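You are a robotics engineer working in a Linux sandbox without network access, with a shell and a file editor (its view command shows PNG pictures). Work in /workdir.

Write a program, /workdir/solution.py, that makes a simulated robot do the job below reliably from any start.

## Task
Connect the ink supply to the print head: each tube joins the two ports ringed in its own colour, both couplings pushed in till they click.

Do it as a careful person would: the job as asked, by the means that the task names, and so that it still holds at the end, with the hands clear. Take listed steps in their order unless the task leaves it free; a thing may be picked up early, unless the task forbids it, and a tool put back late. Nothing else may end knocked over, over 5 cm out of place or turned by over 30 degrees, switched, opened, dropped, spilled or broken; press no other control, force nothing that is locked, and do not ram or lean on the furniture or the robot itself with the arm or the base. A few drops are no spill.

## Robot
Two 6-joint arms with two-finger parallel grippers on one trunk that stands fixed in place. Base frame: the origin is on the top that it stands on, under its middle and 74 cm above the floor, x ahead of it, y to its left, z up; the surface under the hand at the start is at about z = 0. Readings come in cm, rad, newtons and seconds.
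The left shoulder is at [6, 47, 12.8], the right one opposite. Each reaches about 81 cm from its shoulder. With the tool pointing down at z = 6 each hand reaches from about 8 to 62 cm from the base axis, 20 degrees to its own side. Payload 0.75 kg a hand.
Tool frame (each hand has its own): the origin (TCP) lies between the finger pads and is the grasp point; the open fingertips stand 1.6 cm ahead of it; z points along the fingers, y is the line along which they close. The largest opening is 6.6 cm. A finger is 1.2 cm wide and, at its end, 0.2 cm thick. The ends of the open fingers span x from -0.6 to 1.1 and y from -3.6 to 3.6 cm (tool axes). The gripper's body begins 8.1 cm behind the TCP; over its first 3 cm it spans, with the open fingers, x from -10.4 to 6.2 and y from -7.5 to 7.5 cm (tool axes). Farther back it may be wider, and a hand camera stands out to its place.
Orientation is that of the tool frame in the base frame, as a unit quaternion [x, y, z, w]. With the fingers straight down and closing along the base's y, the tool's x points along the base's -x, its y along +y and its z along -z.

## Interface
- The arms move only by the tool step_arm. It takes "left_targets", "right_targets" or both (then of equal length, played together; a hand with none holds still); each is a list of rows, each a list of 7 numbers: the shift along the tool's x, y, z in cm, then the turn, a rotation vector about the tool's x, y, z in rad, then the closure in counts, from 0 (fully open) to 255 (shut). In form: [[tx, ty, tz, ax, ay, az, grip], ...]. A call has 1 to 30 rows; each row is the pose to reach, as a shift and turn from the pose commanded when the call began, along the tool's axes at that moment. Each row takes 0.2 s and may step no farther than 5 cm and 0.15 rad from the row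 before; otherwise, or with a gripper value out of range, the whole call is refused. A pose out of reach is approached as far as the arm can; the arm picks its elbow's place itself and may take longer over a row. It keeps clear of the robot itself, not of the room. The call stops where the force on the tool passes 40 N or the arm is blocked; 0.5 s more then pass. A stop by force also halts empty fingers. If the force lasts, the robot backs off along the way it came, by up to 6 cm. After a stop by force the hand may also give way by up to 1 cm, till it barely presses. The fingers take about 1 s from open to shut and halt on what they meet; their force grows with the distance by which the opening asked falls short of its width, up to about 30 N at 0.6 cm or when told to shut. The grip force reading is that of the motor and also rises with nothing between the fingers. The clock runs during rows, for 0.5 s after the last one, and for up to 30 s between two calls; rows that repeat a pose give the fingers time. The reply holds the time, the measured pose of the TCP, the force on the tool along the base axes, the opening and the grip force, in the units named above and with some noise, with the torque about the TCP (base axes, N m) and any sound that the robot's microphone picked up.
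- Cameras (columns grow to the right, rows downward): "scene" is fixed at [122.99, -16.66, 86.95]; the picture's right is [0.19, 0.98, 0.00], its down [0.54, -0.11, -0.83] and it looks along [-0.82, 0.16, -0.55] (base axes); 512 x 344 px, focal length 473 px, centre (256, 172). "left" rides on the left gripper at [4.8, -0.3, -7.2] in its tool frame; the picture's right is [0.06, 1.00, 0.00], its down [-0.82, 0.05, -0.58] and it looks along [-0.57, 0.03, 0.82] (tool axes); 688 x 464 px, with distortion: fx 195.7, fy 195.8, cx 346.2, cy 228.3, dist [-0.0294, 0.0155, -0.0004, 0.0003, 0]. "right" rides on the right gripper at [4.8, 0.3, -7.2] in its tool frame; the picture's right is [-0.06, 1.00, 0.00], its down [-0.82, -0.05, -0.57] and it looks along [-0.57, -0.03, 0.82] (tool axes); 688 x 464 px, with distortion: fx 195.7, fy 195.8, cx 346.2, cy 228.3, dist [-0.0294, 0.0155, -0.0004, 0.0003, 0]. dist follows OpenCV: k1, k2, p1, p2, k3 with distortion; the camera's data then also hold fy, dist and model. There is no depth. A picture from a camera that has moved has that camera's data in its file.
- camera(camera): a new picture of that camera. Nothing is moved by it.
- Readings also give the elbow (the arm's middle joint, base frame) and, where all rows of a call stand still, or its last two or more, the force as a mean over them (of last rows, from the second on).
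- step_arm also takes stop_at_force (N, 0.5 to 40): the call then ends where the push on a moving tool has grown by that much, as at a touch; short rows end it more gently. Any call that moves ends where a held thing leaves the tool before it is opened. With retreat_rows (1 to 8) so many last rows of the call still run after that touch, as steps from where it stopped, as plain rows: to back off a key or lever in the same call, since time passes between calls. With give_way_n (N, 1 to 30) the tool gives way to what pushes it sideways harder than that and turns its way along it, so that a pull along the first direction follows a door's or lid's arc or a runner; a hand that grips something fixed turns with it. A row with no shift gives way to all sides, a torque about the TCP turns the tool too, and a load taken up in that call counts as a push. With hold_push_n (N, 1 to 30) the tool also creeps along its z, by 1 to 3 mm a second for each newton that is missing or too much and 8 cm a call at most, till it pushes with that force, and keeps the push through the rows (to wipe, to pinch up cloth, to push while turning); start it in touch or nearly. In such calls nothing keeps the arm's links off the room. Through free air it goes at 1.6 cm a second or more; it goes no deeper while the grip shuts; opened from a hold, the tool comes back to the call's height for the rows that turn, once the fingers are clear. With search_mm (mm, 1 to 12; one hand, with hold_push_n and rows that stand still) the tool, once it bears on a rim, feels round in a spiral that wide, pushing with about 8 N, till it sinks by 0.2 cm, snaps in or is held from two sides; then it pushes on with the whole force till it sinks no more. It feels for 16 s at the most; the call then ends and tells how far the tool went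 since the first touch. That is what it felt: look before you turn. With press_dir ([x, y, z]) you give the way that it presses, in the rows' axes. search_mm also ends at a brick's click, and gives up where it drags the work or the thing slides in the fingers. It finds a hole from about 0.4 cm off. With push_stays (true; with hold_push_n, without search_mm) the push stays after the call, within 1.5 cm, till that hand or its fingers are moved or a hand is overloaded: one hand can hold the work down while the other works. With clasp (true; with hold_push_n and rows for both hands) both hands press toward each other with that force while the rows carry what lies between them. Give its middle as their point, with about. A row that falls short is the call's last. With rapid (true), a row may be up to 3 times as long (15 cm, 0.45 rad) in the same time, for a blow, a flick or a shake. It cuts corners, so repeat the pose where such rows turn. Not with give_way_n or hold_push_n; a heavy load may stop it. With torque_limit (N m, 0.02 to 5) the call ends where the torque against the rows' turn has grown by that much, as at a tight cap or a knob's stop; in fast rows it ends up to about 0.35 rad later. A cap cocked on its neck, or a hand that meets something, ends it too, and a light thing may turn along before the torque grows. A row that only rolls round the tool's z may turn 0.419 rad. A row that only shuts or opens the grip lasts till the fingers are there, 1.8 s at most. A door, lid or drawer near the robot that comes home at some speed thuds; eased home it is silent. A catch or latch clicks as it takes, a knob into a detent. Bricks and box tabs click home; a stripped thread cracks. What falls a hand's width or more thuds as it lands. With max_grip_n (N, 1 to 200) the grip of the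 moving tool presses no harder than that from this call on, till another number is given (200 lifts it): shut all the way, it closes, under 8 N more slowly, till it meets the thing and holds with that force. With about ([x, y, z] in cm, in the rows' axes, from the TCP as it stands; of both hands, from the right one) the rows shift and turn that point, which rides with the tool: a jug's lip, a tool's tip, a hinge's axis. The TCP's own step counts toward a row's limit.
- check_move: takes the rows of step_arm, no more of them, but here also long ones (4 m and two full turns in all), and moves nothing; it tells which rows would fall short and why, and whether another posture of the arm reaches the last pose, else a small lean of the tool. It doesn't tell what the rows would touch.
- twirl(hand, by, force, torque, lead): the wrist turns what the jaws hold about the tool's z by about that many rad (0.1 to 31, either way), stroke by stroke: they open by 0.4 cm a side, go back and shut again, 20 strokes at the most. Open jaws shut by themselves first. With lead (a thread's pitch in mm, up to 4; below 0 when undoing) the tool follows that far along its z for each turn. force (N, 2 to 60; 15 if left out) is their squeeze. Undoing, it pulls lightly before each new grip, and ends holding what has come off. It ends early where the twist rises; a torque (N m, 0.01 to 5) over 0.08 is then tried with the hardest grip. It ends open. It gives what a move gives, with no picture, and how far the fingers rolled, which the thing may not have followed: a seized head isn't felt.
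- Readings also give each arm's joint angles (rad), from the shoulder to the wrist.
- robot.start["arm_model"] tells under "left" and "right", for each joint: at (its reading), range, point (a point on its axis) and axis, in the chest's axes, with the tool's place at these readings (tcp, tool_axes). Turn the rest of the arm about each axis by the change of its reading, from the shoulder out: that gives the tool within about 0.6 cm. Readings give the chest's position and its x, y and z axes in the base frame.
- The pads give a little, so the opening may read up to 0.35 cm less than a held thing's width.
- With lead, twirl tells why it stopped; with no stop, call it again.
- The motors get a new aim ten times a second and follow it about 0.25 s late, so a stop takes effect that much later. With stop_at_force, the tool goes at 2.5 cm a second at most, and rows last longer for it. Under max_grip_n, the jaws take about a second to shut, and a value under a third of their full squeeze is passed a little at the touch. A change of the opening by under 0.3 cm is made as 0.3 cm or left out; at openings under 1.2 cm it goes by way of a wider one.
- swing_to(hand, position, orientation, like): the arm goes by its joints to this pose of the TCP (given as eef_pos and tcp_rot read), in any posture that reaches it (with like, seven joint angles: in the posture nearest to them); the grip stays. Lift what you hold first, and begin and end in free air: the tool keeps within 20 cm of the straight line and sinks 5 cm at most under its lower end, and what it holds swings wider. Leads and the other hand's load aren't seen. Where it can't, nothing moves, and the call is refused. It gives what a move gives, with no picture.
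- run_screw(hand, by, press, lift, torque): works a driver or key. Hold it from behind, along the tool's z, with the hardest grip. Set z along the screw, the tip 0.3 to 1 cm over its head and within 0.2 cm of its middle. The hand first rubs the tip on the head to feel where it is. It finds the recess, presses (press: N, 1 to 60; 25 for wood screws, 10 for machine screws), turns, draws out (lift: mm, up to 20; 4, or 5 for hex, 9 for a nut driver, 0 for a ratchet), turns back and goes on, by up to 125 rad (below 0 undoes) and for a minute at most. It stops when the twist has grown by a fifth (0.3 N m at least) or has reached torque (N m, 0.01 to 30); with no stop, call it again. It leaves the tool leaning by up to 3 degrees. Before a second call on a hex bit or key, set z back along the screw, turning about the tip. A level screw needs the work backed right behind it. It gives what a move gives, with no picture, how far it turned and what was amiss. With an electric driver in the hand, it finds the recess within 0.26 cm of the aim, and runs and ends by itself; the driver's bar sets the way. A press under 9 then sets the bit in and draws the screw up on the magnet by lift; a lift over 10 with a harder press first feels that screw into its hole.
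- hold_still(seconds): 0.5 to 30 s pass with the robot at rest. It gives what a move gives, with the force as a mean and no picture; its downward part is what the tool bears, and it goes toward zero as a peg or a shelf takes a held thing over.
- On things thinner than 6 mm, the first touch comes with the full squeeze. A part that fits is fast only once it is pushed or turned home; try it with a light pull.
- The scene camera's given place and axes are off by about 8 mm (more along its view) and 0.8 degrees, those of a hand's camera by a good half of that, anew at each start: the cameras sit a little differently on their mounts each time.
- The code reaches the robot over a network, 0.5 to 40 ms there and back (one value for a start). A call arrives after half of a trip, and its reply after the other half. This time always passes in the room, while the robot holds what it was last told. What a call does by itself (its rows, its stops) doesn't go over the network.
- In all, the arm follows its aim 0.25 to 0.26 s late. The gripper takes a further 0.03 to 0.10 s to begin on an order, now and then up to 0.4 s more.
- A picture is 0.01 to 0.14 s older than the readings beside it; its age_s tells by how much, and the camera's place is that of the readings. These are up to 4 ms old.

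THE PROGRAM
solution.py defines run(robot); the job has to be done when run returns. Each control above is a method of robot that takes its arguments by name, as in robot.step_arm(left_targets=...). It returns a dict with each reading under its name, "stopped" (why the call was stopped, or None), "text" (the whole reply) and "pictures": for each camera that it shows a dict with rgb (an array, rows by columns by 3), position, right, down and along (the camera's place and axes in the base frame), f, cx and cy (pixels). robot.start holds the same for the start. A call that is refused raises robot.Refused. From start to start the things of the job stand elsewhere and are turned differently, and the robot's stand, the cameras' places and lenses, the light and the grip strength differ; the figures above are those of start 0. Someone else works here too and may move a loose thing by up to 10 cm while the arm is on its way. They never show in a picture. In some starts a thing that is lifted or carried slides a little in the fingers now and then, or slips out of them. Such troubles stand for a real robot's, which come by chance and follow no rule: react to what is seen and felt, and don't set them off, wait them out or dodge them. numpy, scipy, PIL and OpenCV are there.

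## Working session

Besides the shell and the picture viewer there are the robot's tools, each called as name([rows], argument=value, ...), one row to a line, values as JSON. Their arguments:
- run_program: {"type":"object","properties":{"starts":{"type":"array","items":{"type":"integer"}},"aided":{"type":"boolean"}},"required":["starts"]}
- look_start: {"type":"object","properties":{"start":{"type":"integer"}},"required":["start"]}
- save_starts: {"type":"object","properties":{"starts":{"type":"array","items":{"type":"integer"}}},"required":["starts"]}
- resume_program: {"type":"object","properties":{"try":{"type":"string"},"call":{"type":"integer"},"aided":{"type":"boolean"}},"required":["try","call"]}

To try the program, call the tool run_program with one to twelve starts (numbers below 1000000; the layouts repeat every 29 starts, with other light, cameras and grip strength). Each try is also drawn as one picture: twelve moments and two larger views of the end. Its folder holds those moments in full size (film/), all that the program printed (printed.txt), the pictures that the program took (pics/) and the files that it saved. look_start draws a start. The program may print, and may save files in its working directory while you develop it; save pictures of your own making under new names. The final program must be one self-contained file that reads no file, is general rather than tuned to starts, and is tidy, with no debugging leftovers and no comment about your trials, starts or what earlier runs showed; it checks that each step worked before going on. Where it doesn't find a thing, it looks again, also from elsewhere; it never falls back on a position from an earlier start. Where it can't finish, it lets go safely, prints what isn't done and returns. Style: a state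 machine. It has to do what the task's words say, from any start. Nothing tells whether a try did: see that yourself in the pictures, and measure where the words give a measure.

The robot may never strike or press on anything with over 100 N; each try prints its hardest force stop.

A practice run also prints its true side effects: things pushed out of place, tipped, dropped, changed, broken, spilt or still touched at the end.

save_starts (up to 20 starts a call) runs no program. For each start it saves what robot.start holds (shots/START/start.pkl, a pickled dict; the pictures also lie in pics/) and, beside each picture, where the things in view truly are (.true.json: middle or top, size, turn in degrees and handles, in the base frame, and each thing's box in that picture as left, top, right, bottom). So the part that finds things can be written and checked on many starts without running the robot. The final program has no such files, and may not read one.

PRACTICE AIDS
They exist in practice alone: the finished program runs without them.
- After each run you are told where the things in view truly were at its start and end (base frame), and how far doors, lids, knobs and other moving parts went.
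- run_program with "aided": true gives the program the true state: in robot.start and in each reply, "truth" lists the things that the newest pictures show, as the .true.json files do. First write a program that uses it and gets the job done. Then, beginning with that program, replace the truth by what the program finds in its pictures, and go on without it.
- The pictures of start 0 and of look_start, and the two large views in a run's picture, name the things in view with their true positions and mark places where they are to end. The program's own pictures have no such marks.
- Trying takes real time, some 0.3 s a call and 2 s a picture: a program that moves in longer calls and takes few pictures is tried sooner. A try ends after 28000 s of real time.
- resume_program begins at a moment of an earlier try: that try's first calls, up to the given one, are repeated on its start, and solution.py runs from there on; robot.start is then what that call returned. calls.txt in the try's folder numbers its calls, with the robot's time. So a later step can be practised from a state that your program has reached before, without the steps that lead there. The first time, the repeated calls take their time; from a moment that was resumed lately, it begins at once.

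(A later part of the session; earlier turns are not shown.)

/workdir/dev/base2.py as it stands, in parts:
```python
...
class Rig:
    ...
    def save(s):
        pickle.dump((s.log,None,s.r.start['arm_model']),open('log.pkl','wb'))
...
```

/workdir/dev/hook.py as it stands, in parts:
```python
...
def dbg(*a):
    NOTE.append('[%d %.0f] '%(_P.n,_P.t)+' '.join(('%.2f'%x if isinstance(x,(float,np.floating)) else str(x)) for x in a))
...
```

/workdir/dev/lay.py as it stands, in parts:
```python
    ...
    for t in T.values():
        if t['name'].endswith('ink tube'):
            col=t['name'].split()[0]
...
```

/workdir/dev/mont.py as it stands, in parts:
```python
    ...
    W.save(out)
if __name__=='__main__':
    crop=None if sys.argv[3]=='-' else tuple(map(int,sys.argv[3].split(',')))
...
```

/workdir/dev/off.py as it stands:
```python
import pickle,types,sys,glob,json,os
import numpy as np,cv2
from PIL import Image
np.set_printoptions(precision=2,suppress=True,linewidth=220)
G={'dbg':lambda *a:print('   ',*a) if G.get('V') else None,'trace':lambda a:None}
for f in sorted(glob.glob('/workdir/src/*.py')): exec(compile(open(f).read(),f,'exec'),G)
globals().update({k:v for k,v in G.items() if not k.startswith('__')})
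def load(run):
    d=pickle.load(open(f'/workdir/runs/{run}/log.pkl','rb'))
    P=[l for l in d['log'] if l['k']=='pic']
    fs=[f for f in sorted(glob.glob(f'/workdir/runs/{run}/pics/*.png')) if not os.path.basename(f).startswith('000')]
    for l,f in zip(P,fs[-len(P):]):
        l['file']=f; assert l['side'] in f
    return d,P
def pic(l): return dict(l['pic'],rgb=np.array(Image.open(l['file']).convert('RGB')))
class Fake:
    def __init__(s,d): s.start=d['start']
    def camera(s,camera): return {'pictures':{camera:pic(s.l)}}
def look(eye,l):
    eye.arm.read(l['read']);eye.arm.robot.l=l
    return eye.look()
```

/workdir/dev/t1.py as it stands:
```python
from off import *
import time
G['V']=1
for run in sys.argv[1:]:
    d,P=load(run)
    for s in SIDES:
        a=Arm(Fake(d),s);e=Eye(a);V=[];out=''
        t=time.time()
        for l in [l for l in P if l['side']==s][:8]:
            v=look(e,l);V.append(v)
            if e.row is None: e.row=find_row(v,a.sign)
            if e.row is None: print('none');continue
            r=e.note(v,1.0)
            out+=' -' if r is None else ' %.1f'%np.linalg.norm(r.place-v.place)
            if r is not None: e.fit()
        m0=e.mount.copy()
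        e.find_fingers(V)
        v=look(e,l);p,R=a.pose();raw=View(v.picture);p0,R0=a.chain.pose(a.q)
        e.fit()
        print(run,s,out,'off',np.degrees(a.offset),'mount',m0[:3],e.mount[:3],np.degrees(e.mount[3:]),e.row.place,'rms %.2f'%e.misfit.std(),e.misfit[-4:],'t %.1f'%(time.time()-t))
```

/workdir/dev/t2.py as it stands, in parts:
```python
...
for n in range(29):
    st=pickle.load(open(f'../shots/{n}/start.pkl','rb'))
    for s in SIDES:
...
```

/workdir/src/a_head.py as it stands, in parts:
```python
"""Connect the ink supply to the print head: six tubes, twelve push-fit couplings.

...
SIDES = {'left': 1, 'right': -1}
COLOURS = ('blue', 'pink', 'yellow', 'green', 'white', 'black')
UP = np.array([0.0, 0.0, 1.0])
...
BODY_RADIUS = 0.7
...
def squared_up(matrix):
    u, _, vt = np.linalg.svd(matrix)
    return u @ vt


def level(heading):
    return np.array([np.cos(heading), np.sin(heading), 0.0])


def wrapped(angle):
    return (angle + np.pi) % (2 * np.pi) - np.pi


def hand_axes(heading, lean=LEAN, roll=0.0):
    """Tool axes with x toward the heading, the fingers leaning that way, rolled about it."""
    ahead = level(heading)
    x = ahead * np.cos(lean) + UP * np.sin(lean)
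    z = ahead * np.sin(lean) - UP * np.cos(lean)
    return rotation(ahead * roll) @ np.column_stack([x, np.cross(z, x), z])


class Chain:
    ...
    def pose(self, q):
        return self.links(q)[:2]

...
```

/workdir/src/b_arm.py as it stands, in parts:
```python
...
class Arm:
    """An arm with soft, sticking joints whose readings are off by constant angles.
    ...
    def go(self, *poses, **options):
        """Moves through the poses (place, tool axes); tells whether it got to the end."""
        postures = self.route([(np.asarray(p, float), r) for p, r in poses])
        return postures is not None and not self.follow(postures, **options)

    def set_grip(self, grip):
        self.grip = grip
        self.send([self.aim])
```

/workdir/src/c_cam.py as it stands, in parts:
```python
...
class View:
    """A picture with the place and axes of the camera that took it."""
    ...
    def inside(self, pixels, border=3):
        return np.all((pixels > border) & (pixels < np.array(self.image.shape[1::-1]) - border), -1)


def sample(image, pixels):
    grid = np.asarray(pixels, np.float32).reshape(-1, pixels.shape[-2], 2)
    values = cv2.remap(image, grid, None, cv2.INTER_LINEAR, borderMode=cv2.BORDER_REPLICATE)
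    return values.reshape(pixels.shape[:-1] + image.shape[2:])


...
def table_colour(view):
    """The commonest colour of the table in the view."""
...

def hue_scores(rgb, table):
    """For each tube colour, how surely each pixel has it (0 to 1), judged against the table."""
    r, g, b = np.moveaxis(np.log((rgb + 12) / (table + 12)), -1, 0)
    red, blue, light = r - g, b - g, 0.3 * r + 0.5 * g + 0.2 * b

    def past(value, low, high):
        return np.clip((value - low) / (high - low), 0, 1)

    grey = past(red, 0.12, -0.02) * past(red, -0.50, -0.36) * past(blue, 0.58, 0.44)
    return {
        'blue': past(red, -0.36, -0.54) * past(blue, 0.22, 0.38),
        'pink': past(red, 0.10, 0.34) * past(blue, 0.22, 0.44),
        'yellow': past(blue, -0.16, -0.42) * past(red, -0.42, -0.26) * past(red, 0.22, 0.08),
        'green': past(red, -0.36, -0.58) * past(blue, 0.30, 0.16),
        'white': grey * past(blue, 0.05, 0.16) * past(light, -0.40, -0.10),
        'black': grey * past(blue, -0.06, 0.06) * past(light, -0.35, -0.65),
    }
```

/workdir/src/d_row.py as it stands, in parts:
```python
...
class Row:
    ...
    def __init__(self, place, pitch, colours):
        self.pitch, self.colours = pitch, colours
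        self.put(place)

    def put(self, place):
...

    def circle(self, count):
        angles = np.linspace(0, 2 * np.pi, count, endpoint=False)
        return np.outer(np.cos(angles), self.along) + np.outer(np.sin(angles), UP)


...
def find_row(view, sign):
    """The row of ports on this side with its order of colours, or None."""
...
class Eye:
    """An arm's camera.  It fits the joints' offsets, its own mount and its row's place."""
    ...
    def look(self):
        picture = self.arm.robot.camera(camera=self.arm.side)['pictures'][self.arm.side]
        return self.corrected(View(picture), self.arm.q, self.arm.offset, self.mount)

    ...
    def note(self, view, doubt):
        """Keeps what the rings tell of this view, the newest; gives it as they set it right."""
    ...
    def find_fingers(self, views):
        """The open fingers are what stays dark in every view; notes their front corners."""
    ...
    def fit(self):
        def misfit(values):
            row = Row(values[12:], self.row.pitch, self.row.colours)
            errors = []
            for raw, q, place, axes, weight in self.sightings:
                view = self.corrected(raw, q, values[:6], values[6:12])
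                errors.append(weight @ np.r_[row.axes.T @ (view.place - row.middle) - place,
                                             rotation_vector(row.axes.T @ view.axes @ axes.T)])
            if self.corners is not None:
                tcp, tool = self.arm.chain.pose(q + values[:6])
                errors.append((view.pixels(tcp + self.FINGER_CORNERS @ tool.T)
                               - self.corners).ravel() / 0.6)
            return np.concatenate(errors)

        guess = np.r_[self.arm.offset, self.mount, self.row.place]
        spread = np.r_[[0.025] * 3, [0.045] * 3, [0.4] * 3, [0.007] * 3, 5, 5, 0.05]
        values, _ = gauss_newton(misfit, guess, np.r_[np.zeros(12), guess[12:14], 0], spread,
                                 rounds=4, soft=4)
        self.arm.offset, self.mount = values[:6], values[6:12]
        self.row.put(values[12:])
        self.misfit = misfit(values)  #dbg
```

```bash
cd /workdir; sed -i 's/\[0.045\] \* 3/[0.06] * 3/' src/d_row.py; python3 - <<'E'
s=open('/workdir/src/d_row.py').read()
s=s.replace('''    def circle(self, count):''','''    def local(self, points):
        return (points - self.middle) @ self.axes

    def hides(self, points, eye):
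        """Whether the box covers these points of the table, or hides them from the eye."""
        points, eye = self.local(points), self.local(eye)
        share = eye[0] / np.maximum(eye[0] - points[..., 0], 1e-6)
        crossing = eye[1] + share * (points[..., 1] - eye[1])
        beside = np.minimum(np.abs(crossing), np.abs(points[..., 1])) > self.half_length + 0.5
        return (points[..., 0] < 0) & ~beside

    def circle(self, count):''').replace('''        self.pitch, self.colours = pitch, colours
''','''        self.pitch, self.colours = pitch, colours
        self.half_length = 2.5 * pitch + 3.2
''')
open('/workdir/src/d_row.py','w').write(s)
E
cat > src/e_map.py <<'E'


# ---------------------------------------------------------------- the couplings

def patch(along, across, step=0.15):
    """Points that fill a rectangle, and its mirror image, in a coupling's own axes."""
    a, b = np.meshgrid(np.arange(along[0], along[1] + 1e-6, step),
                       np.arange(across[0], across[1] + 1e-6, step))
    points = np.column_stack([a.ravel(), b.ravel()])
    return np.vstack([points, points * [1, -1]])


def laid(points, poses):
    """The points, given in a coupling's axes, for each pose (x, y, heading)."""
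    x, y, heading = (v[..., None] for v in np.moveaxis(np.asarray(poses, float), -1, 0))
    a, b = points.T
    return np.stack([x + a * np.cos(heading) - b * np.sin(heading),
                     y + a * np.sin(heading) + b * np.cos(heading)], -1)


class Plan:
    """What a view shows of a level plane, as seen from straight above."""

    STEP = 0.125
    BODY = patch((-1.15, 1.15), (0.1, 0.55))
    FLANKS = patch((-1.2, 1.2), (0.85, 1.3))
    ENDS = np.vstack([patch((1.4, 2.0), (0.35, 0.65)), patch((-2.3, -1.7), (0.6, 0.75))])
    AHEAD = patch((2.4, 3.6), (0.1, 0.4), 0.3)
    COLLAR = patch((-1.9, -1.45), (0.05, 0.2))
    TUBE = patch((-3.8, -2.3), (0.05, 0.2))

    def __init__(self, view, fingers, rows, height=BODY_RADIUS, table=None):
        reach = min(1.25 * (view.place[2] - height) + 2, 32)
        self.view, self.height = view, height
        self.origin = view.place[:2] - reach
        steps = np.arange(0, 2 * reach, self.STEP)
        x, y = np.meshgrid(self.origin[0] + steps, self.origin[1] + steps)
        points = np.stack([x, y, np.full_like(x, height)], -1)
        pixels = view.pixels(points)
        self.seen = view.inside(pixels) & (np.linalg.norm(points - view.place, axis=-1)
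                                           < 1.6 * (view.place[2] - height) + 1)
        if fingers is not None:
            self.seen &= sample(fingers.astype(np.float32), pixels) < 0.5
        for row in rows:
            self.seen &= ~row.hides(points, view.place)
        self.rgb = sample(cv2.GaussianBlur(view.image, (0, 0), 0.5), pixels)
        self.table = table_colour(view) if table is None else table
        self.scores = {colour: (score * self.seen).astype(np.float32)
                       for colour, score in hue_scores(self.rgb, self.table).items()}

    def read(self, layer, points):
        return sample(np.asarray(layer, np.float32), (points - self.origin) / self.STEP)

    def likeness(self, colour, poses):
        """How much a coupling of this colour each pose looks like; a clear one gets about 1.5."""
        def mean(layer, points):
            return self.read(self.scores[layer], laid(points, poses)).mean(-1)

        return (mean(colour, self.BODY) - 0.9 * mean(colour, self.FLANKS)
                - 0.4 * mean(colour, self.ENDS) - 0.3 * mean(colour, self.AHEAD)
                + 0.4 * mean('white', self.COLLAR) + 0.3 * mean(colour, self.TUBE))

    def couplings(self, colour):
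        """The couplings of this colour in full view, as (likeness, pose), the likeliest first."""
        fill = cv2.GaussianBlur(self.scores[colour], (0, 0), 0.45 / self.STEP)
        core = (fill > 0.55) & (fill - cv2.GaussianBlur(fill, (0, 0), 1.3 / self.STEP) > 0.2)
        labels, count = ndimage.label(core)
        found = []
        for label in range(1, count + 1):
            spot = self.origin + np.argwhere(labels == label).mean(0)[::-1] * self.STEP
            headings = np.arange(0, 2 * np.pi, np.pi / 12)
            poses = np.array([[*(spot + slide * level(h)[:2]), h]
                              for h in headings for slide in (-0.3, 0, 0.4, 0.8)])
            for size in (1, 1, 0.5, 0.25, 0.12):
                best = poses[np.argmax(self.likeness(colour, poses))]
                poses = best + size * np.array(list(itertools.product(
                    (-0.2, 0, 0.2), (-0.2, 0, 0.2), (-0.1, -0.05, 0, 0.05, 0.1))))
            likeness = float(self.likeness(colour, best[None])[0])
            whole = self.read(self.seen, laid(np.vstack([self.BODY, self.COLLAR]), best)).mean()
            if likeness > 0.6 and whole > 0.97:
                found.append((likeness, best))
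        return sorted(found, key=lambda item: -item[0])
E
cat > dev/t3.py <<'E'
from off import *
import time
def calib(d,P,n=8):
    E={}
    for s in SIDES:
        a=Arm(Fake(d),s);e=Eye(a);V=[]
        for l in [l for l in P if l['side']==s][:n]:
            v=look(e,l);V.append(v)
            if e.row is None: e.row=find_row(v,a.sign)
            if e.note(v,1.0) is not None: e.fit()
        e.find_fingers(V);e.fit();E[s]=e
    return E
def truth(T):
    o=[]
    for t in T:
        if t['name'].endswith('ink tube'):
            col=t['name'].split()[0]
            for k in {tuple(k) for k in t['corners']}:
                cs=[c['centre'] for c in T if c['name']==col+' coupling' and np.linalg.norm(np.array(c['centre'])-k)<3]
                o.append((col,np.array(cs[0]) if cs else np.array(k),np.arctan2(cs[0][1]-k[1],cs[0][0]-k[0]) if cs else None))
    return o
if __name__=='__main__':
  ims=[]
  for run in sys.argv[1:]:
    d,P=load(run);E=calib(d,P)
    for k,l in enumerate(P):
        if k%8>2:continue
        e=E[l['side']];v=look(e,l);t=time.time();M=Plan(v,e.fingers,[x.row for x in E.values()]);T=truth(l['truth']);out=''
        im=M.rgb*(.4+.6*M.seen[...,None]);sc=np.zeros_like(im)
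        for c,rgb in zip(COLOURS,[(0,120,255),(255,0,160),(255,255,0),(0,255,0),(255,255,255),(120,60,60)]):
            sc+=M.scores[c][...,None]*rgb
            F=M.couplings(c)
            for s,p in F:
                m=min([x for x in T if x[0]==c] or [(c,np.zeros(3),None)],key=lambda x:np.linalg.norm(x[1][:2]-p[:2]));dd=np.linalg.norm(m[1][:2]-p[:2])
                out+=' %s%s %.2f'%('' if dd<4.5 else 'FALSE ',c[:3],s)+('' if m[2] is None else '/%.0f'%np.degrees(wrapped(p[2]-m[2])))
                u=((laid(np.array([[0,0],[4.,0]]),p)-M.origin)/M.STEP).round().astype(int);cv2.line(im,tuple(u[0]),tuple(u[1]),(255,0,0),1)
            for x in T:
                if x[0]==c and M.read(M.seen,laid(patch((-3,3),(0,1.5)),[*x[1][:2],1.57])).min()>.9 and not any(np.linalg.norm(x[1][:2]-p[:2])<4.5 for s,p in F): out+=' MISS '+c
        print(run,l['side'][0],k%8,'%.2fs'%(time.time()-t),out)
        if k%8==2: ims.append(np.hstack([cv2.resize(x,(500,500))[:,100:380] for x in (im,sc)]))
  ims=ims[:6]
  Image.fromarray(np.vstack([np.hstack(ims[:3]),np.hstack(ims[3:])]).clip(0,255).astype(np.uint8)).save('../v/m.png')
E
cd dev; python3 t3.py 013_start0 013_start12 013_start8 013_start21
```

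```text
013_start0 l 0 0.22s  blu 1.47 MISS blue pin 1.57/-1 gre 1.45/1 whi 1.60/-1 whi 1.33/2 FALSE whi 1.25/-171 FALSE whi 1.19/42 FALSE whi 1.09/-173 FALSE whi 1.07/177 FALSE whi 1.07/177 whi 1.03/177 whi 1.02/176 whi 1.02/176 FALSE whi 1.00/4 FALSE whi 0.91/-21 FALSE whi 0.80/2 FALSE whi 0.71/33 FALSE whi 0.68/1 bla 1.25/2 FALSE bla 0.83/66
013_start0 l 1 0.21s  yel 1.51/1 MISS yellow MISS green FALSE whi 0.99/96 FALSE whi 0.92/-85 FALSE whi 0.91/-32 FALSE whi 0.80/-124 FALSE whi 0.79/142 FALSE whi 0.78/3 FALSE whi 0.69/139 FALSE whi 0.68/4 FALSE whi 0.66/131 FALSE whi 0.65/0 FALSE whi 0.64/3 bla 1.08/1 MISS black
013_start0 l 2 0.21s  blu 1.48 MISS blue pin 1.58/-0 MISS pink gre 1.46/2 whi 1.62/-1 FALSE whi 1.19/-144 FALSE whi 1.10/25 FALSE whi 1.10/25 FALSE whi 1.08/27 FALSE whi 1.06/-159 FALSE whi 1.05/28 FALSE whi 0.92/-65 FALSE whi 0.87/99 FALSE whi 0.81/3 FALSE whi 0.75/5 FALSE whi 0.74/96 FALSE whi 0.73/-5 MISS white bla 1.04/4 FALSE bla 0.64/-37
013_start0 r 0 0.16s  blu 1.15 yel 1.43/0 gre 1.58/-2 MISS green whi 1.65/3 FALSE whi 0.76/42 FALSE whi 0.68/73 FALSE bla 1.18/-131 FALSE bla 0.61/8
013_start0 r 1 0.18s  pin 1.64/0 yel 1.29/3 gre 1.52/-2 FALSE whi 1.02/-149 FALSE whi 0.97/5 FALSE whi 0.85/109 FALSE whi 0.74/-76 FALSE whi 0.72/-123 FALSE whi 0.71/0 FALSE whi 0.68/14 FALSE whi 0.66/-118 bla 1.34/0 FALSE bla 0.65/-162 MISS black
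013_start0 r 2 0.14s  MISS blue pin 1.61/1 gre 1.40/-1 MISS green whi 1.63/3 FALSE whi 1.07/-167 FALSE whi 0.71/-159 MISS white FALSE bla 1.01/-140 FALSE bla 0.62/174
013_start12 l 0 0.16s  blu 1.61 pin 1.65/-3 FALSE yel 0.72/6 FALSE yel 0.67/-5 gre 1.54/-0 whi 1.50/0 FALSE whi 1.07/-149 FALSE whi 1.04/-7 FALSE whi 0.78/-18 FALSE whi 0.66/-50 bla 1.54/1 FALSE bla 0.82/-60
013_start12 l 1 0.15s  pin 1.60/-5 MISS pink yel 1.57/-1 MISS yellow FALSE whi 0.95/-121 FALSE whi 0.73/154 FALSE whi 0.70/125 bla 1.40/1 MISS black
013_start12 l 2 0.16s  blu 1.57 MISS blue pin 1.64/-2 gre 1.54/-1 whi 1.56/0 FALSE whi 1.00/-8 FALSE whi 0.99/-163 FALSE whi 0.93/172 FALSE whi 0.91/-15 FALSE whi 0.91/36 FALSE whi 0.90/179 bla 1.37/2
013_start12 r 0 0.16s  blu 1.57 MISS pink yel 1.41/-1 yel 0.96/-166 FALSE yel 0.65/168 gre 1.56/-0 MISS green whi 1.59/-1 FALSE whi 1.19/-7 FALSE whi 0.98/-16 FALSE whi 0.93/-21 FALSE whi 0.84/36 FALSE whi 0.71/-154 FALSE bla 0.69/169 FALSE bla 0.63/168
013_start12 r 1 0.15s  pin 1.64/-3 yel 1.43/-1 FALSE yel 0.73/-3 FALSE whi 0.78 FALSE whi 0.75 bla 1.53/-1 FALSE bla 0.68/5
013_start12 r 2 0.16s  blu 1.60 MISS blue MISS pink yel 1.27/-1 yel 1.01/-178 gre 1.56/-0 MISS green whi 1.61/-1 FALSE whi 0.80/-138 FALSE whi 0.65/-39 bla 1.51/-1 FALSE bla 0.67/169 FALSE bla 0.61/169
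013_start8 l 0 0.17s  blu 1.62 FALSE yel 0.72/175 FALSE yel 0.72/168 FALSE yel 0.69/-6 gre 1.55/1 whi 1.59/-1 whi 1.32/167 FALSE whi 1.09/-177 FALSE whi 1.02/169 FALSE whi 0.68/-91 FALSE whi 0.67/69 bla 1.35/1 FALSE bla 0.63/3 FALSE bla 0.61/-22 MISS black
013_start8 l 1 0.13s  MISS pink yel 1.56/-1 gre 1.59/-2 FALSE whi 0.75/-35 bla 1.09/-0
013_start8 l 2 0.17s  blu 1.64 MISS blue pin 1.64/-2 yel 1.41/-1 FALSE yel 0.74/-3 FALSE yel 0.63/178 MISS green whi 1.64/-1 FALSE whi 1.26/37 FALSE whi 0.99/-66 FALSE whi 0.78/154 FALSE whi 0.76/154 MISS white bla 1.24/3 MISS black
013_start8 r 0 0.15s  blu 1.66/2 MISS blue yel 1.53/3 FALSE yel 0.74/179 FALSE yel 0.67/9 gre 1.55/3 whi 1.64/2 FALSE whi 1.14/175 MISS white FALSE bla 0.84
013_start8 r 1 0.15s  pin 1.65/2 yel 1.54/3 MISS yellow MISS green FALSE whi 1.51/33 FALSE whi 1.06/114 FALSE whi 0.77/-150 bla 1.54/1 FALSE bla 0.81/-25 FALSE bla 0.66/-1 FALSE bla 0.66/1 FALSE bla 0.65/168 MISS black
013_start8 r 2 0.17s  blu 1.61 MISS blue pin 1.65/2 MISS pink yel 1.43/1 FALSE yel 0.73/2 gre 1.46/3 whi 1.66/2 FALSE whi 1.09/-164 FALSE whi 1.09/-164 MISS white FALSE bla 0.75/131
013_start21 l 0 0.16s  blu 1.62 pin 1.65/-0 yel 1.40/5 gre 1.51/1 whi 1.61/3 FALSE whi 0.86/114 FALSE whi 0.80/169 FALSE whi 0.76/169 FALSE whi 0.65/-10 bla 1.51/-3 FALSE bla 0.98/137
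013_start21 l 1 0.19s  yel 1.18/5 whi 1.67/2 FALSE whi 1.14/26 FALSE whi 0.90/-21 FALSE whi 0.78/170 FALSE whi 0.76/-133 FALSE whi 0.75/32 FALSE whi 0.74/31 FALSE whi 0.73/31 FALSE whi 0.72/167 FALSE whi 0.71/30 FALSE whi 0.70/53 bla 1.37/1
013_start21 l 2 0.16s  blu 1.62 MISS blue pin 1.60/1 MISS pink yel 1.18/6 gre 1.56/1 MISS green FALSE whi 0.97/-52 FALSE whi 0.82/169 FALSE whi 0.80/121 FALSE whi 0.75/169 FALSE whi 0.61/-63 MISS white bla 1.32/0
013_start21 r 0 0.15s  blu 1.50 pin 1.56/-2 yel 1.25/-4 gre 1.54/0 whi 1.60/0 FALSE whi 1.02/36 FALSE whi 0.86/5 FALSE whi 0.69/89 FALSE bla 0.87/59 FALSE bla 0.64/7
013_start21 r 1 0.16s  yel 1.24/-1 gre 1.53/0 FALSE whi 0.80/-135 FALSE whi 0.79/-135 FALSE whi 0.79/-134 FALSE whi 0.79/3 FALSE whi 0.76/4 FALSE whi 0.67/-49 bla 1.54/2 FALSE bla 0.66/6
013_start21 r 2 0.17s  blu 1.61 MISS blue pin 1.61/-1 MISS pink yel 1.27/-3 MISS green whi 1.62/0 FALSE whi 1.20/-131 FALSE whi 1.01/10 FALSE whi 0.91/145 FALSE whi 0.80/-133 FALSE whi 0.75/-133 FALSE whi 0.72/-133 FALSE whi 0.71/11 MISS white bla 1.46/2 MISS black
```

View /workdir/v/m.png

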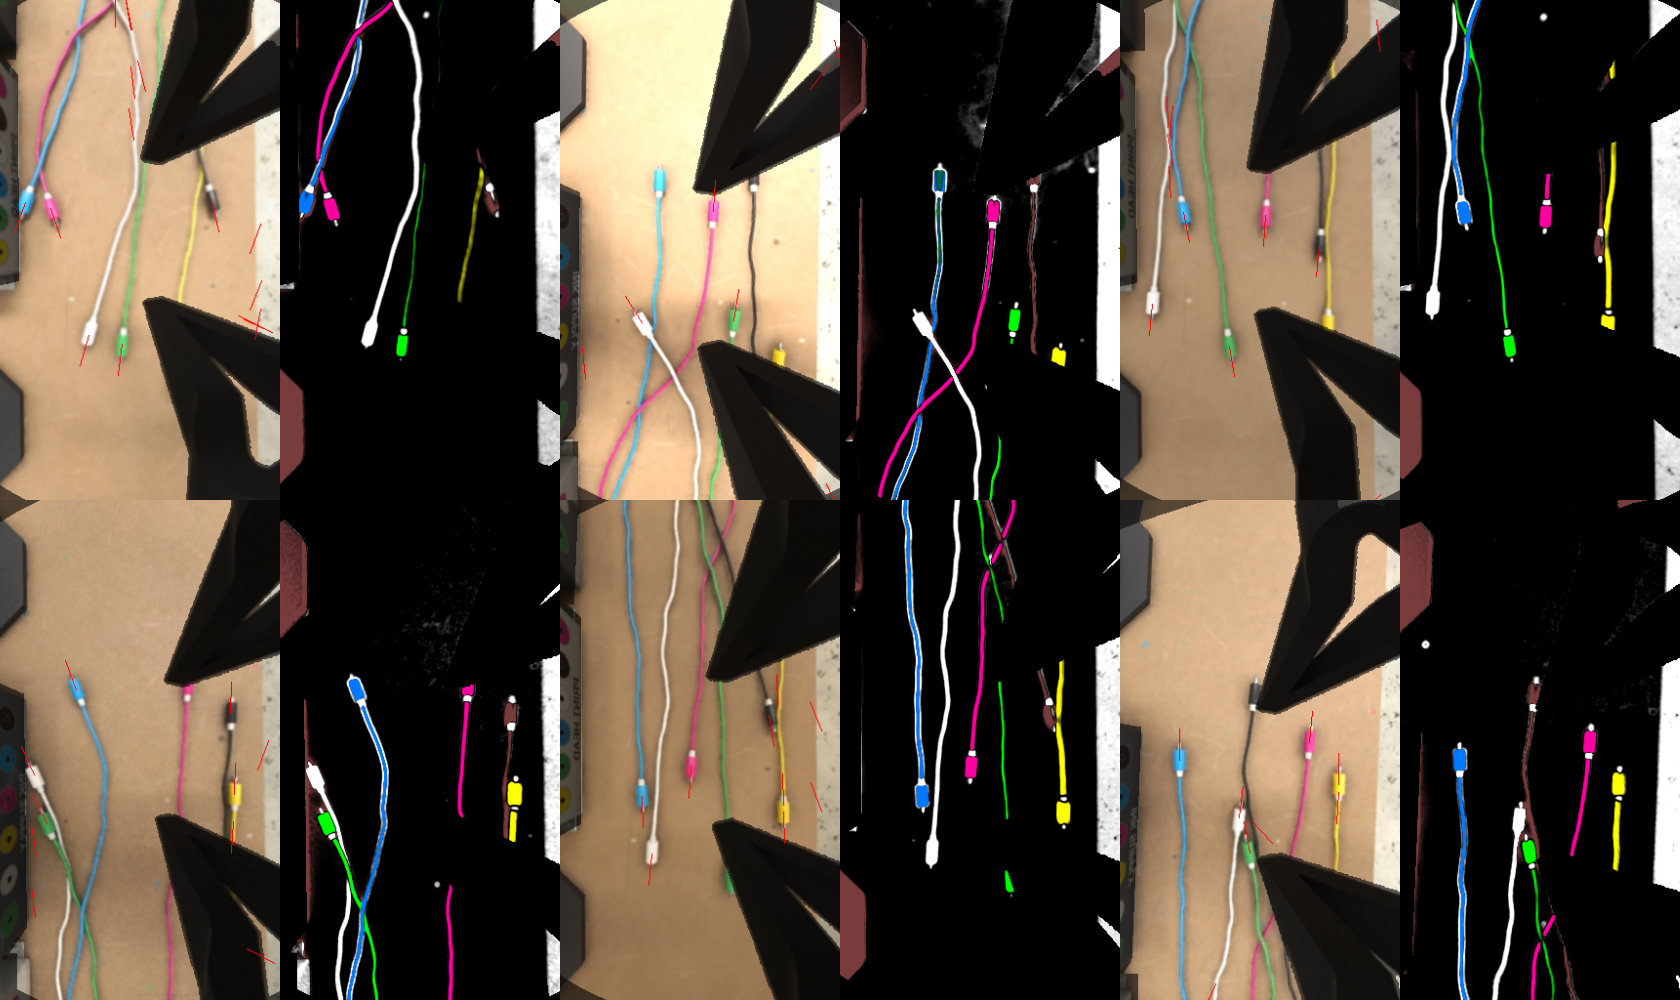

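```bash
cd /workdir/dev; cat > t4.py <<'E'
from off import *
from t3 import truth
S={c:[] for c in COLOURS};TB=[]
for n in range(29):
    st=pickle.load(open(f'../shots/{n}/start.pkl','rb'))
    for s in SIDES:
        v=View(st['pictures'][s]);M=Plan(v,None,[]);T=truth(json.load(open(f'../shots/{n}/pics/000_{s}.true.json'))['things']);TB.append(M.table)
        for c in COLOURS:
            for sc,p in M.couplings(c)[:1]:
                if sc>1.25 and any(x[0]==c and np.linalg.norm(x[1][:2]-p[:2])<5 for x in T):
                    b=M.read(M.rgb,laid(patch((-.8,.8),(.05,.35)),p)).mean(0);t=np.median(M.read(M.rgb,laid(patch((-2,2),(2,3)),p)),0)
                    r=np.log((b+12)/(t+12));S[c].append(np.r_[r,r[0]-r[1],r[2]-r[1]])
for c in S:
    a=np.array(S[c]);print(c,len(a),*[np.percentile(a,k,axis=0) for k in(5,50,95)])
TB=np.array(TB);print(np.percentile(TB,[0,50,100],axis=0),np.percentile(np.log(TB/TB[:,1:2]),[0,50,100],axis=0))
E
python3 t4.py
```

```text
blue 49 [-1.03  0.09  0.49 -1.2   0.38] [-0.88  0.15  0.64 -1.06  0.49] [-0.75  0.27  0.78 -0.88  0.54]
pink 52 [ 0.05 -0.68  0.09  0.62  0.67] [ 0.21 -0.6   0.25  0.77  0.8 ] [ 0.34 -0.41  0.37  0.9   0.92]
yellow 23 [ 0.08  0.17 -0.79 -0.16 -1.03] [ 0.2   0.26 -0.57 -0.08 -0.81] [ 0.33  0.38 -0.39 -0.04 -0.67]
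green 53 [-0.74  0.08 -0.23 -0.87 -0.32] [-0.66  0.16 -0.13 -0.82 -0.28] [-0.53  0.26 -0.01 -0.74 -0.25]
white 48 [ 0.15  0.34  0.57 -0.23  0.18] [ 0.31  0.51  0.74 -0.18  0.23] [ 0.47  0.66  0.89 -0.15  0.27]
black 38 [-1.1  -0.99 -0.82 -0.17  0.16] [-0.98 -0.85 -0.66 -0.13  0.21] [-0.83 -0.69 -0.39 -0.07  0.32]
[[132.71 112.73  78.78]
 [181.59 148.05 111.68]
 [227.55 182.82 139.98]] [[ 0.12  0.   -0.45]
 [ 0.2   0.   -0.28]
 [ 0.3   0.   -0.22]]
```

```bash
cd /workdir; python3 - <<'E'
s=open('/workdir/src/c_cam.py').read()
a=s.index("def hue_scores")
s=s[:a]+'''def past(value, low, high):
    return np.clip((value - low) / (high - low), 0, 1)


def hue_scores(rgb, table):
    """For each tube colour, how surely each pixel has it (0 to 1), judged against the table."""
    r, g, b = np.moveaxis(np.log((rgb + 12) / (table + 12)), -1, 0)
    red, blue = r - g, b - g
    headroom = np.minimum(np.log(267 / (table[..., 2] + 12)), 0.7).clip(0.2)
    grey = past(red, 0.14, 0.02) * past(red, -0.48, -0.34) * past(blue, 0.58, 0.44)
    return {
        'blue': past(red, -0.36, -0.62) * past(blue, 0.14, 0.28),
        'pink': past(red, 0.20, 0.48) * past(blue, 0.20, 0.42),
        'yellow': past(blue, -0.26, -0.56) * past(red, -0.42, -0.26) * past(red, 0.22, 0.08),
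        'green': past(red, -0.26, -0.52) * past(blue, 0.16, 0.02),
        'white': grey * past(b / headroom, 0.35, 0.75) * past(r, -0.12, -0.02),
        'black': grey * past(blue, -0.08, 0.04) * past((r + g) / 2, -0.32, -0.66),
    }
'''
open('/workdir/src/c_cam.py','w').write(s)
s=open('/workdir/src/e_map.py').read()
a=s.index("        self.table = table_colour");b=s.index("    def read(self")
s=s[:a]+'''        r, g, b = np.moveaxis(np.log((self.rgb + 12) / (table_colour(view) + 12)), -1, 0)
        tan = self.seen & (np.abs(b - g) < 0.11) & (np.abs(r - g + 0.02) < 0.16) & (g > -0.8)
        self.bare = cv2.erode(tan.astype(np.uint8), np.ones((3, 3), np.uint8)).astype(np.float32)
        weight = cv2.blur(self.bare, (33, 33))[..., None]
        table = (cv2.blur(self.rgb * self.bare[..., None], (33, 33))
                 + 0.01 * table_colour(view)) / (weight + 0.01)
        self.scores = {colour: (score * self.seen).astype(np.float32)
                       for colour, score in hue_scores(self.rgb, table).items()}
        # The floor and the robot are white or black, too, but wide.
        grey = (self.seen & ~tan & (np.abs(r - g + 0.15) < 0.2) & (b - g > 0.05)).astype(np.uint8)
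        wide = cv2.morphologyEx(grey | ~self.seen, cv2.MORPH_OPEN, self.disc(1.5))
        for colour in ('white', 'black'):
            self.scores[colour] *= 1 - cv2.dilate(wide, self.disc(0.15))

    def disc(self, radius):
        return cv2.getStructuringElement(cv2.MORPH_ELLIPSE, (2 * int(radius / self.STEP) + 1,) * 2)

'''+s[b:]
s=s.replace("height=BODY_RADIUS, table=None","height=BODY_RADIUS")
s=s.replace("        if fingers is not None:\n","        self.seen[[0, -1]] = self.seen[:, [0, -1]] = False\n        if fingers is not None:\n")
open('/workdir/src/e_map.py','w').write(s)
E
cd dev; python3 t1.py 013_start0 013_start12 013_start8 013_start21 | cut -c1-100 | grep -v row; python3 t3.py 013_start0 013_start12 013_start8 013_start21
```

```text
013_start0 left  1.7 - 0.2 0.1 0.2 0.4 0.4 - off [-0.12  0.32 -0.55  2.62 -1.21 -1.25] mount [-0.14 
013_start0 right  2.3 - 0.4 0.2 0.2 0.6 0.2 - off [-0.21 -0.15 -0.48  3.84 -0.83  1.31] mount [-0.58
013_start12 left  1.0 - 0.3 0.2 0.1 0.4 0.2 - off [-0.14  0.31  0.17  2.23 -0.82 -3.38] mount [-0.5 
013_start12 right  1.6 - 0.4 0.2 0.1 0.2 0.3 - off [ 0.19 -0.07 -0.01 -2.86 -1.05 -3.87] mount [ 0.3
013_start8 left  0.6 - 0.2 0.1 0.2 0.4 0.2 - off [-0.04  0.67 -0.19  2.    1.03 -2.66] mount [ 0.39 
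013_start8 right  7.6 - 0.2 0.3 0.2 0.3 0.3 0.3 off [-0.6  -0.97  0.34 10.3  -2.35 -1.53] mount [ 0.
013_start21 left  2.7 - 0.1 0.2 0.1 0.3 0.4 - off [ 0.23  0.88 -0.25 -3.27  2.63  0.3 ] mount [ 0.12
013_start21 right  1.9 - 0.5 0.1 0.1 0.4 0.4 - off [ 0.08 -0.29 -0.02 -1.18 -1.82  2.8 ] mount [-0.0
013_start0 l 0 0.14s  blu 1.48 pin 1.40/-0 gre 1.56/1 whi 1.63/-1 bla 1.21/4
013_start0 l 1 0.12s  yel 1.19/1 bla 0.98/3
013_start0 l 2 0.13s  blu 1.51 pin 1.37/-0 gre 1.57/1 whi 1.64/-1 bla 0.96/7
013_start0 r 0 0.13s  blu 1.31 yel 1.33/0 gre 1.62/-2 whi 1.65/2
013_start0 r 1 0.13s  pin 1.61/0 yel 1.48/3 gre 1.54/-1 FALSE whi 1.22/47 bla 1.48/-1
013_start0 r 2 0.13s  blu 1.24 pin 1.57/0 gre 1.44/-1 whi 1.65/3 FALSE whi 0.72/-101
013_start12 l 0 0.14s  blu 1.59 pin 1.64/-3 gre 1.60/1 whi 1.61/0 bla 1.50/1
013_start12 l 1 0.12s  pin 1.60/-5 yel 1.60/0 bla 1.39/1
013_start12 l 2 0.13s  blu 1.54 pin 1.61/-2 gre 1.61/-0 whi 1.64/0 bla 1.33/2
013_start12 r 0 0.14s  blu 1.51 yel 1.46/-1 gre 1.57/-1 whi 1.34/1 FALSE bla 0.66/167
013_start12 r 1 0.12s  pin 1.62/-3 yel 1.55/-1 bla 1.56/-1
013_start12 r 2 0.14s  blu 1.57 yel 1.40/-1 gre 1.56/-1 whi 1.41/-1 bla 1.48/-1 FALSE bla 0.70/175
013_start8 l 0 0.13s  blu 1.60 gre 1.57/0 whi 1.63/-1 whi 1.50/-1 bla 1.23/1
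013_start8 l 1 0.12s  yel 1.58/0 gre 1.63/-1 bla 1.01/1
013_start8 l 2 0.13s  blu 1.61 pin 1.63/-2 yel 1.48/0 whi 1.65/-1 bla 1.09/3
013_start8 r 0 0.12s  blu 1.65/2 yel 1.51/3 gre 1.58/3 whi 1.64/2
013_start8 r 1 0.12s  pin 1.64/2 yel 1.51/2 bla 1.57/1
013_start8 r 2 0.13s  blu 1.61 pin 1.62/2 yel 1.45/0 gre 1.50/3 whi 1.65/2
013_start21 l 0 0.13s  blu 1.61 pin 1.58/-0 yel 1.18/6 gre 1.57/1 bla 1.48/-1
013_start21 l 1 0.11s  MISS yellow whi 1.62/1 bla 1.30/0
013_start21 l 2 0.13s  blu 1.60 pin 1.55/1 yel 0.98/17 gre 1.61/1 bla 1.25/-1
013_start21 r 0 0.13s  blu 1.50 pin 1.39/-1 yel 1.07/-17 gre 1.60/0 whi 1.66/0
013_start21 r 1 0.12s  yel 0.94/-3 gre 1.58/0 bla 1.53/-1
013_start21 r 2 0.13s  blu 1.59 pin 1.50/-1 yel 1.02/-12 whi 1.66/-0 bla 1.48/-1
```

```bash
cd /workdir/dev; cat > t5.py <<'E'
from off import *
from t3 import calib
ims=[]
for run,k,col in(('013_start21',1,'yellow'),('013_start21',9,'yellow'),('013_start0',9,'white'),('013_start0',2,'black'),('013_start8',1,'black'),('013_start12',10,'white')):
    d,P=load(run);E=calib(d,P);l=P[k];e=E[l['side']];v=look(e,l);M=Plan(v,e.fingers,[x.row for x in E.values()])
    F=M.couplings(col);c=F[0][1][:2] if F else np.array([44.5,26])
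    g=c+np.stack(np.meshgrid(*[np.linspace(-5,5,250)]*2),-1)
    ims.append(np.vstack([M.read(M.rgb,g),np.stack([M.read(M.scores[col],g),M.read(M.scores['white'],g),M.read(M.bare,g)*.5],-1)*255]))
Image.fromarray(np.hstack(ims).clip(0,255).astype(np.uint8)).save('../v/m.png')
E
python3 t5.py
```

```text
(no output)
```

View /workdir/v/m.png

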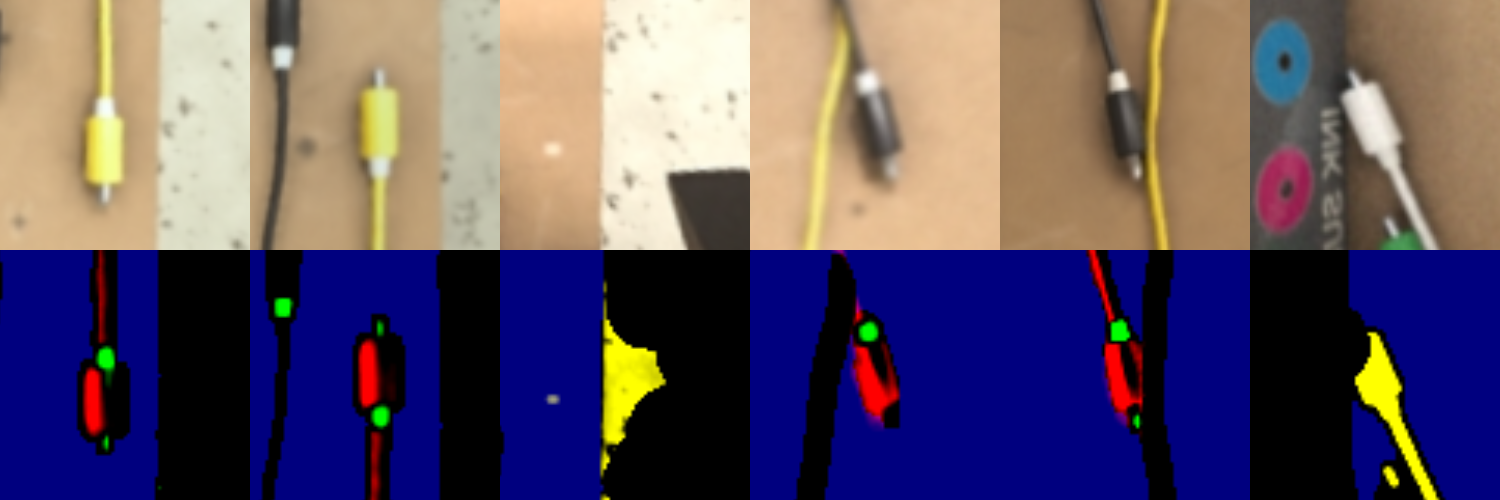

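```bash
cd /workdir; python3 - <<'E'
s=open('/workdir/src/c_cam.py').read()
s=s.replace("""        'yellow': past(blue, -0.26, -0.56) * past(red, -0.42, -0.26) * past(red, 0.22, 0.08),
""","""        'yellow': np.maximum(past(blue, -0.26, -0.56) * past(red, -0.42, -0.26) * past(red, 0.22, 0.08),
                             past(red + blue, -0.26, -0.42) * past(blue, -0.06, -0.14) * past(r, -0.05, 0.02)),
""")
open('/workdir/src/c_cam.py','w').write(s)
s=open('/workdir/src/e_map.py').read()
a=s.index("        self.scores = {colour");b=s.index("    def disc(self")
s=s[:a]+'''        # The floor is white and the robot black, too: keep to the table and to slim things.
        self.top = np.zeros(self.seen.shape, np.uint8)
        tan_points = cv2.findNonZero(cv2.erode(self.bare, self.disc(0.4)))
        if tan_points is not None:
            cv2.fillConvexPoly(self.top, cv2.convexHull(tan_points), 1)
        self.top = cv2.dilate(self.top, self.disc(0.4))
        self.scores = {colour: (score * self.seen * self.top).astype(np.float32)
                       for colour, score in hue_scores(self.rgb, table).items()}
        black = cv2.morphologyEx(self.scores['black'], cv2.MORPH_CLOSE, self.disc(0.3))
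        wide = cv2.morphologyEx(black, cv2.MORPH_OPEN, self.disc(1.4))
        self.scores['black'] = black * (1 - cv2.dilate(wide, self.disc(0.8)))

'''+s[b:]
open('/workdir/src/e_map.py','w').write(s)
E
cd dev; python3 t3.py 013_start0 013_start12 013_start8 013_start21 | cut -c5-
```

```text
start0 l 0 0.15s  blu 1.48 pin 1.40/-0 gre 1.56/1 whi 1.63/-1 whi 1.18/3 bla 1.27/4 FALSE bla 0.76/64
start0 l 1 0.14s  yel 1.60/0 bla 1.11/5
start0 l 2 0.15s  blu 1.51 pin 1.37/-0 gre 1.57/1 whi 1.64/-1 bla 1.05/8
start0 r 0 0.15s  blu 1.31 yel 1.54/2 gre 1.62/-2 whi 1.65/2 FALSE bla 1.19/-131 FALSE bla 0.98/43
start0 r 1 0.14s  pin 1.61/0 yel 1.50/2 gre 1.54/-1 bla 1.58/0
start0 r 2 0.15s  blu 1.24 pin 1.57/0 gre 1.44/-1 whi 1.65/3 FALSE bla 0.85/-136
start12 l 0 0.14s  blu 1.59 pin 1.64/-3 gre 1.60/1 whi 1.61/0 bla 1.52/2 FALSE bla 0.99/126
start12 l 1 0.14s  pin 1.49/-7 yel 1.64/0 bla 1.51/1
start12 l 2 0.16s  blu 1.54 pin 1.61/-2 gre 1.61/-1 whi 1.64/0 bla 1.38/3 FALSE bla 0.71/148
start12 r 0 0.15s  blu 1.51 yel 1.47/0 gre 1.57/-1 whi 1.65/-1 FALSE bla 0.98/37 FALSE bla 0.67/167
start12 r 1 0.13s  pin 1.62/-3 yel 1.58/-1 bla 1.59/-1
start12 r 2 0.17s  blu 1.57 yel 1.44/1 yel 1.08/-177 gre 1.56/-1 whi 1.64/-1 bla 1.49/-2 FALSE bla 0.68/174
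start8 l 0 0.15s  blu 1.60 gre 1.57/0 whi 1.63/-1 whi 1.47/-0 bla 1.28/1
start8 l 1 0.13s  yel 1.63/1 gre 1.62/-1 bla 1.15/2
start8 l 2 0.15s  blu 1.61 pin 1.63/-2 yel 1.58/-1 whi 1.65/-1 bla 1.15/3 FALSE bla 0.74/163 FALSE bla 0.71/56
start8 r 0 0.14s  blu 1.65/2 yel 1.57/4 gre 1.58/3 whi 1.64/2
start8 r 1 0.13s  pin 1.64/2 yel 1.59/3 gre 1.34/7 bla 1.61/1
start8 r 2 0.16s  blu 1.61 pin 1.62/2 yel 1.53/2 FALSE yel 0.70/1 gre 1.50/3 whi 1.65/2
start21 l 0 0.15s  blu 1.61 pin 1.58/-1 yel 1.54/4 gre 1.57/1 whi 1.37/3 bla 1.54/-1 FALSE bla 0.98/128
start21 l 1 0.13s  yel 1.49/4 whi 1.62/1 bla 1.51/-1
start21 l 2 0.15s  blu 1.60 pin 1.55/1 yel 1.41/5 gre 1.61/1 bla 1.44/0 FALSE bla 0.81/148
start21 r 0 0.12s  blu 1.50 pin 1.39/-1 yel 1.35/-1 gre 1.60/0 whi 1.66/0
start21 r 1 0.13s  yel 1.54/-1 gre 1.58/0 bla 1.58/2
start21 r 2 0.15s  blu 1.59 pin 1.50/-1 yel 1.44/-1 whi 1.66/-0 bla 1.51/-1 FALSE bla 0.83/-148 FALSE bla 0.74/-14
```

```bash
cd /workdir; cat > dev/x2.py <<'E'

def look_rot(cam_pos,target):
    a=np.array(target,float)-cam_pos;a/=np.linalg.norm(a);r=np.cross(a,UP);r/=np.linalg.norm(r);d=np.cross(a,r)
    R=squared_up(np.column_stack([-.82*d-.572*a,r,-.572*d+.82*a]))
    return np.array(cam_pos)-R@[4.8,0,-7.2],R
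def run(robot):
    A={s:Arm(robot,s) for s in SIDES};D=np.radians
    L,R=A['left'],A['right']
    L.go(([36,8,8],hand_axes(np.pi,0)));L.set_grip(150)
    dbg(R.go(look_rot([36,-20,15],[36,8,8])));robot.camera(camera='right')
    dbg(L.go(([36,8,8],hand_axes(np.pi/2,0))));robot.camera(camera='right')
    dbg(L.go(([36,8,8],hand_axes(-np.pi/2,0))));robot.camera(camera='right')
    L.set_grip(255);robot.camera(camera='right')
E
cat src/a_head.py src/b_arm.py dev/x2.py dev/hook.py > solution.py
```

```text
(no output)
```

run_program(starts=[21])

```text
start 21: the program ran to its end; ended at 20 s after 10 calls; force stops 0; side effects: il black tube is still touched; picture: runs/014_start21/film.png
truly, at the start (base frame, cm): yellow ink tube middle [44.3, 0.0, 0.3]; yellow coupling middle [44.2, -26.3, 0.7], turned 180.0 degrees; yellow coupling middle [44.5, 26.2, 0.7], turned 0.0 degrees; black ink tube middle [39.9, -4.4, 0.3]; black coupling middle [40.4, -30.7, 0.7], turned -179.0 degrees; black coupling middle [39.4, 21.9, 0.7], turned 1.0 degrees; green ink tube middle [30.0, 10.1, 0.5]; green coupling middle [34.9, -15.7, 0.7], turned -177.0 degrees; green coupling middle [24.5, 35.7, 0.7], turned 10.0 degrees; pink ink tube middle [29.5, -10.7, 0.3]; pink coupling middle [29.4, -37.0, 0.7], turned -1.0 degrees; pink coupling middle [30.4, 15.5, 0.7], turned 178.0 degrees; white ink tube middle [35.6, 10.3, 0.3]; white coupling middle [28.8, -14.8, 1.2], turned -148.0 degrees; white coupling middle [39.0, 36.3, 0.7], turned -8.0 degrees; blue ink tube middle [25.0, -4.0, 0.3]
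truly, at the end (base frame, cm): yellow ink tube middle [44.3, 0.0, 0.3]; yellow coupling middle [44.2, -26.3, 0.7], turned 180.0 degrees; yellow coupling middle [44.5, 26.2, 0.7], turned 0.0 degrees; black ink tube middle [39.2, -4.6, 0.4]; black coupling middle [40.8, -30.5, 0.7], turned -166.0 degrees; black coupling middle [39.8, 21.6, 0.7], turned 2.0 degrees; green ink tube middle [30.0, 10.1, 0.5]; green coupling middle [34.9, -15.7, 0.7], turned -177.0 degrees; green coupling middle [24.5, 35.7, 0.7], turned 10.0 degrees; pink ink tube middle [29.5, -10.7, 0.3]; pink coupling middle [29.4, -37.0, 0.7], turned -1.0 degrees; pink coupling middle [30.4, 15.5, 0.7], turned 178.0 degrees; white ink tube middle [35.6, 10.3, 0.3]; white coupling middle [28.8, -14.8, 1.2], turned -148.0 degrees; white coupling middle [39.0, 36.3, 0.7], turned -8.0 degrees; blue ink tube middle [25.0, -4.0, 0.3]
calls 10 sim 19.6 real 29 cpu 0
```

```bash
cd /workdir/dev; cat ../runs/014*/notes.txt; cat > t6.py <<'E'
from off import *
from t3 import calib
d,P=load('013_start21');E=calib(d,P)
d,P=load('014_start21');ims=[]
for k,l in enumerate(P):
    v=look(E['right'],l);L=E['left'].arm;L.read(l['read']);p,R=L.pose()
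    u,w=np.meshgrid(np.arange(-14,14,1/14),np.arange(-22,4,1/14))
    X=p+u[...,None]*R[:,0 if k==0 else 1]+w[...,None]*R[:,2]
    im=(255*(sample(v.image,v.pixels(X))/255)**.6).astype(np.uint8).copy()
    for a in range(-14,15,2): cv2.line(im,(int((a+14)*14),0),(int((a+14)*14),999),(255,0,0) if a==0 else (0,200,0),1)
    for a in range(-22,4,2): cv2.line(im,(0,int((a+22)*14)),(999,int((a+22)*14)),(255,0,0) if a==0 else (0,200,0),1)
    ims.append(im)
Image.fromarray(np.hstack(ims)).save('../v/m.png')
E
python3 t6.py
```

```text
[3 8] True
[5 12] True
[7 18] True
```

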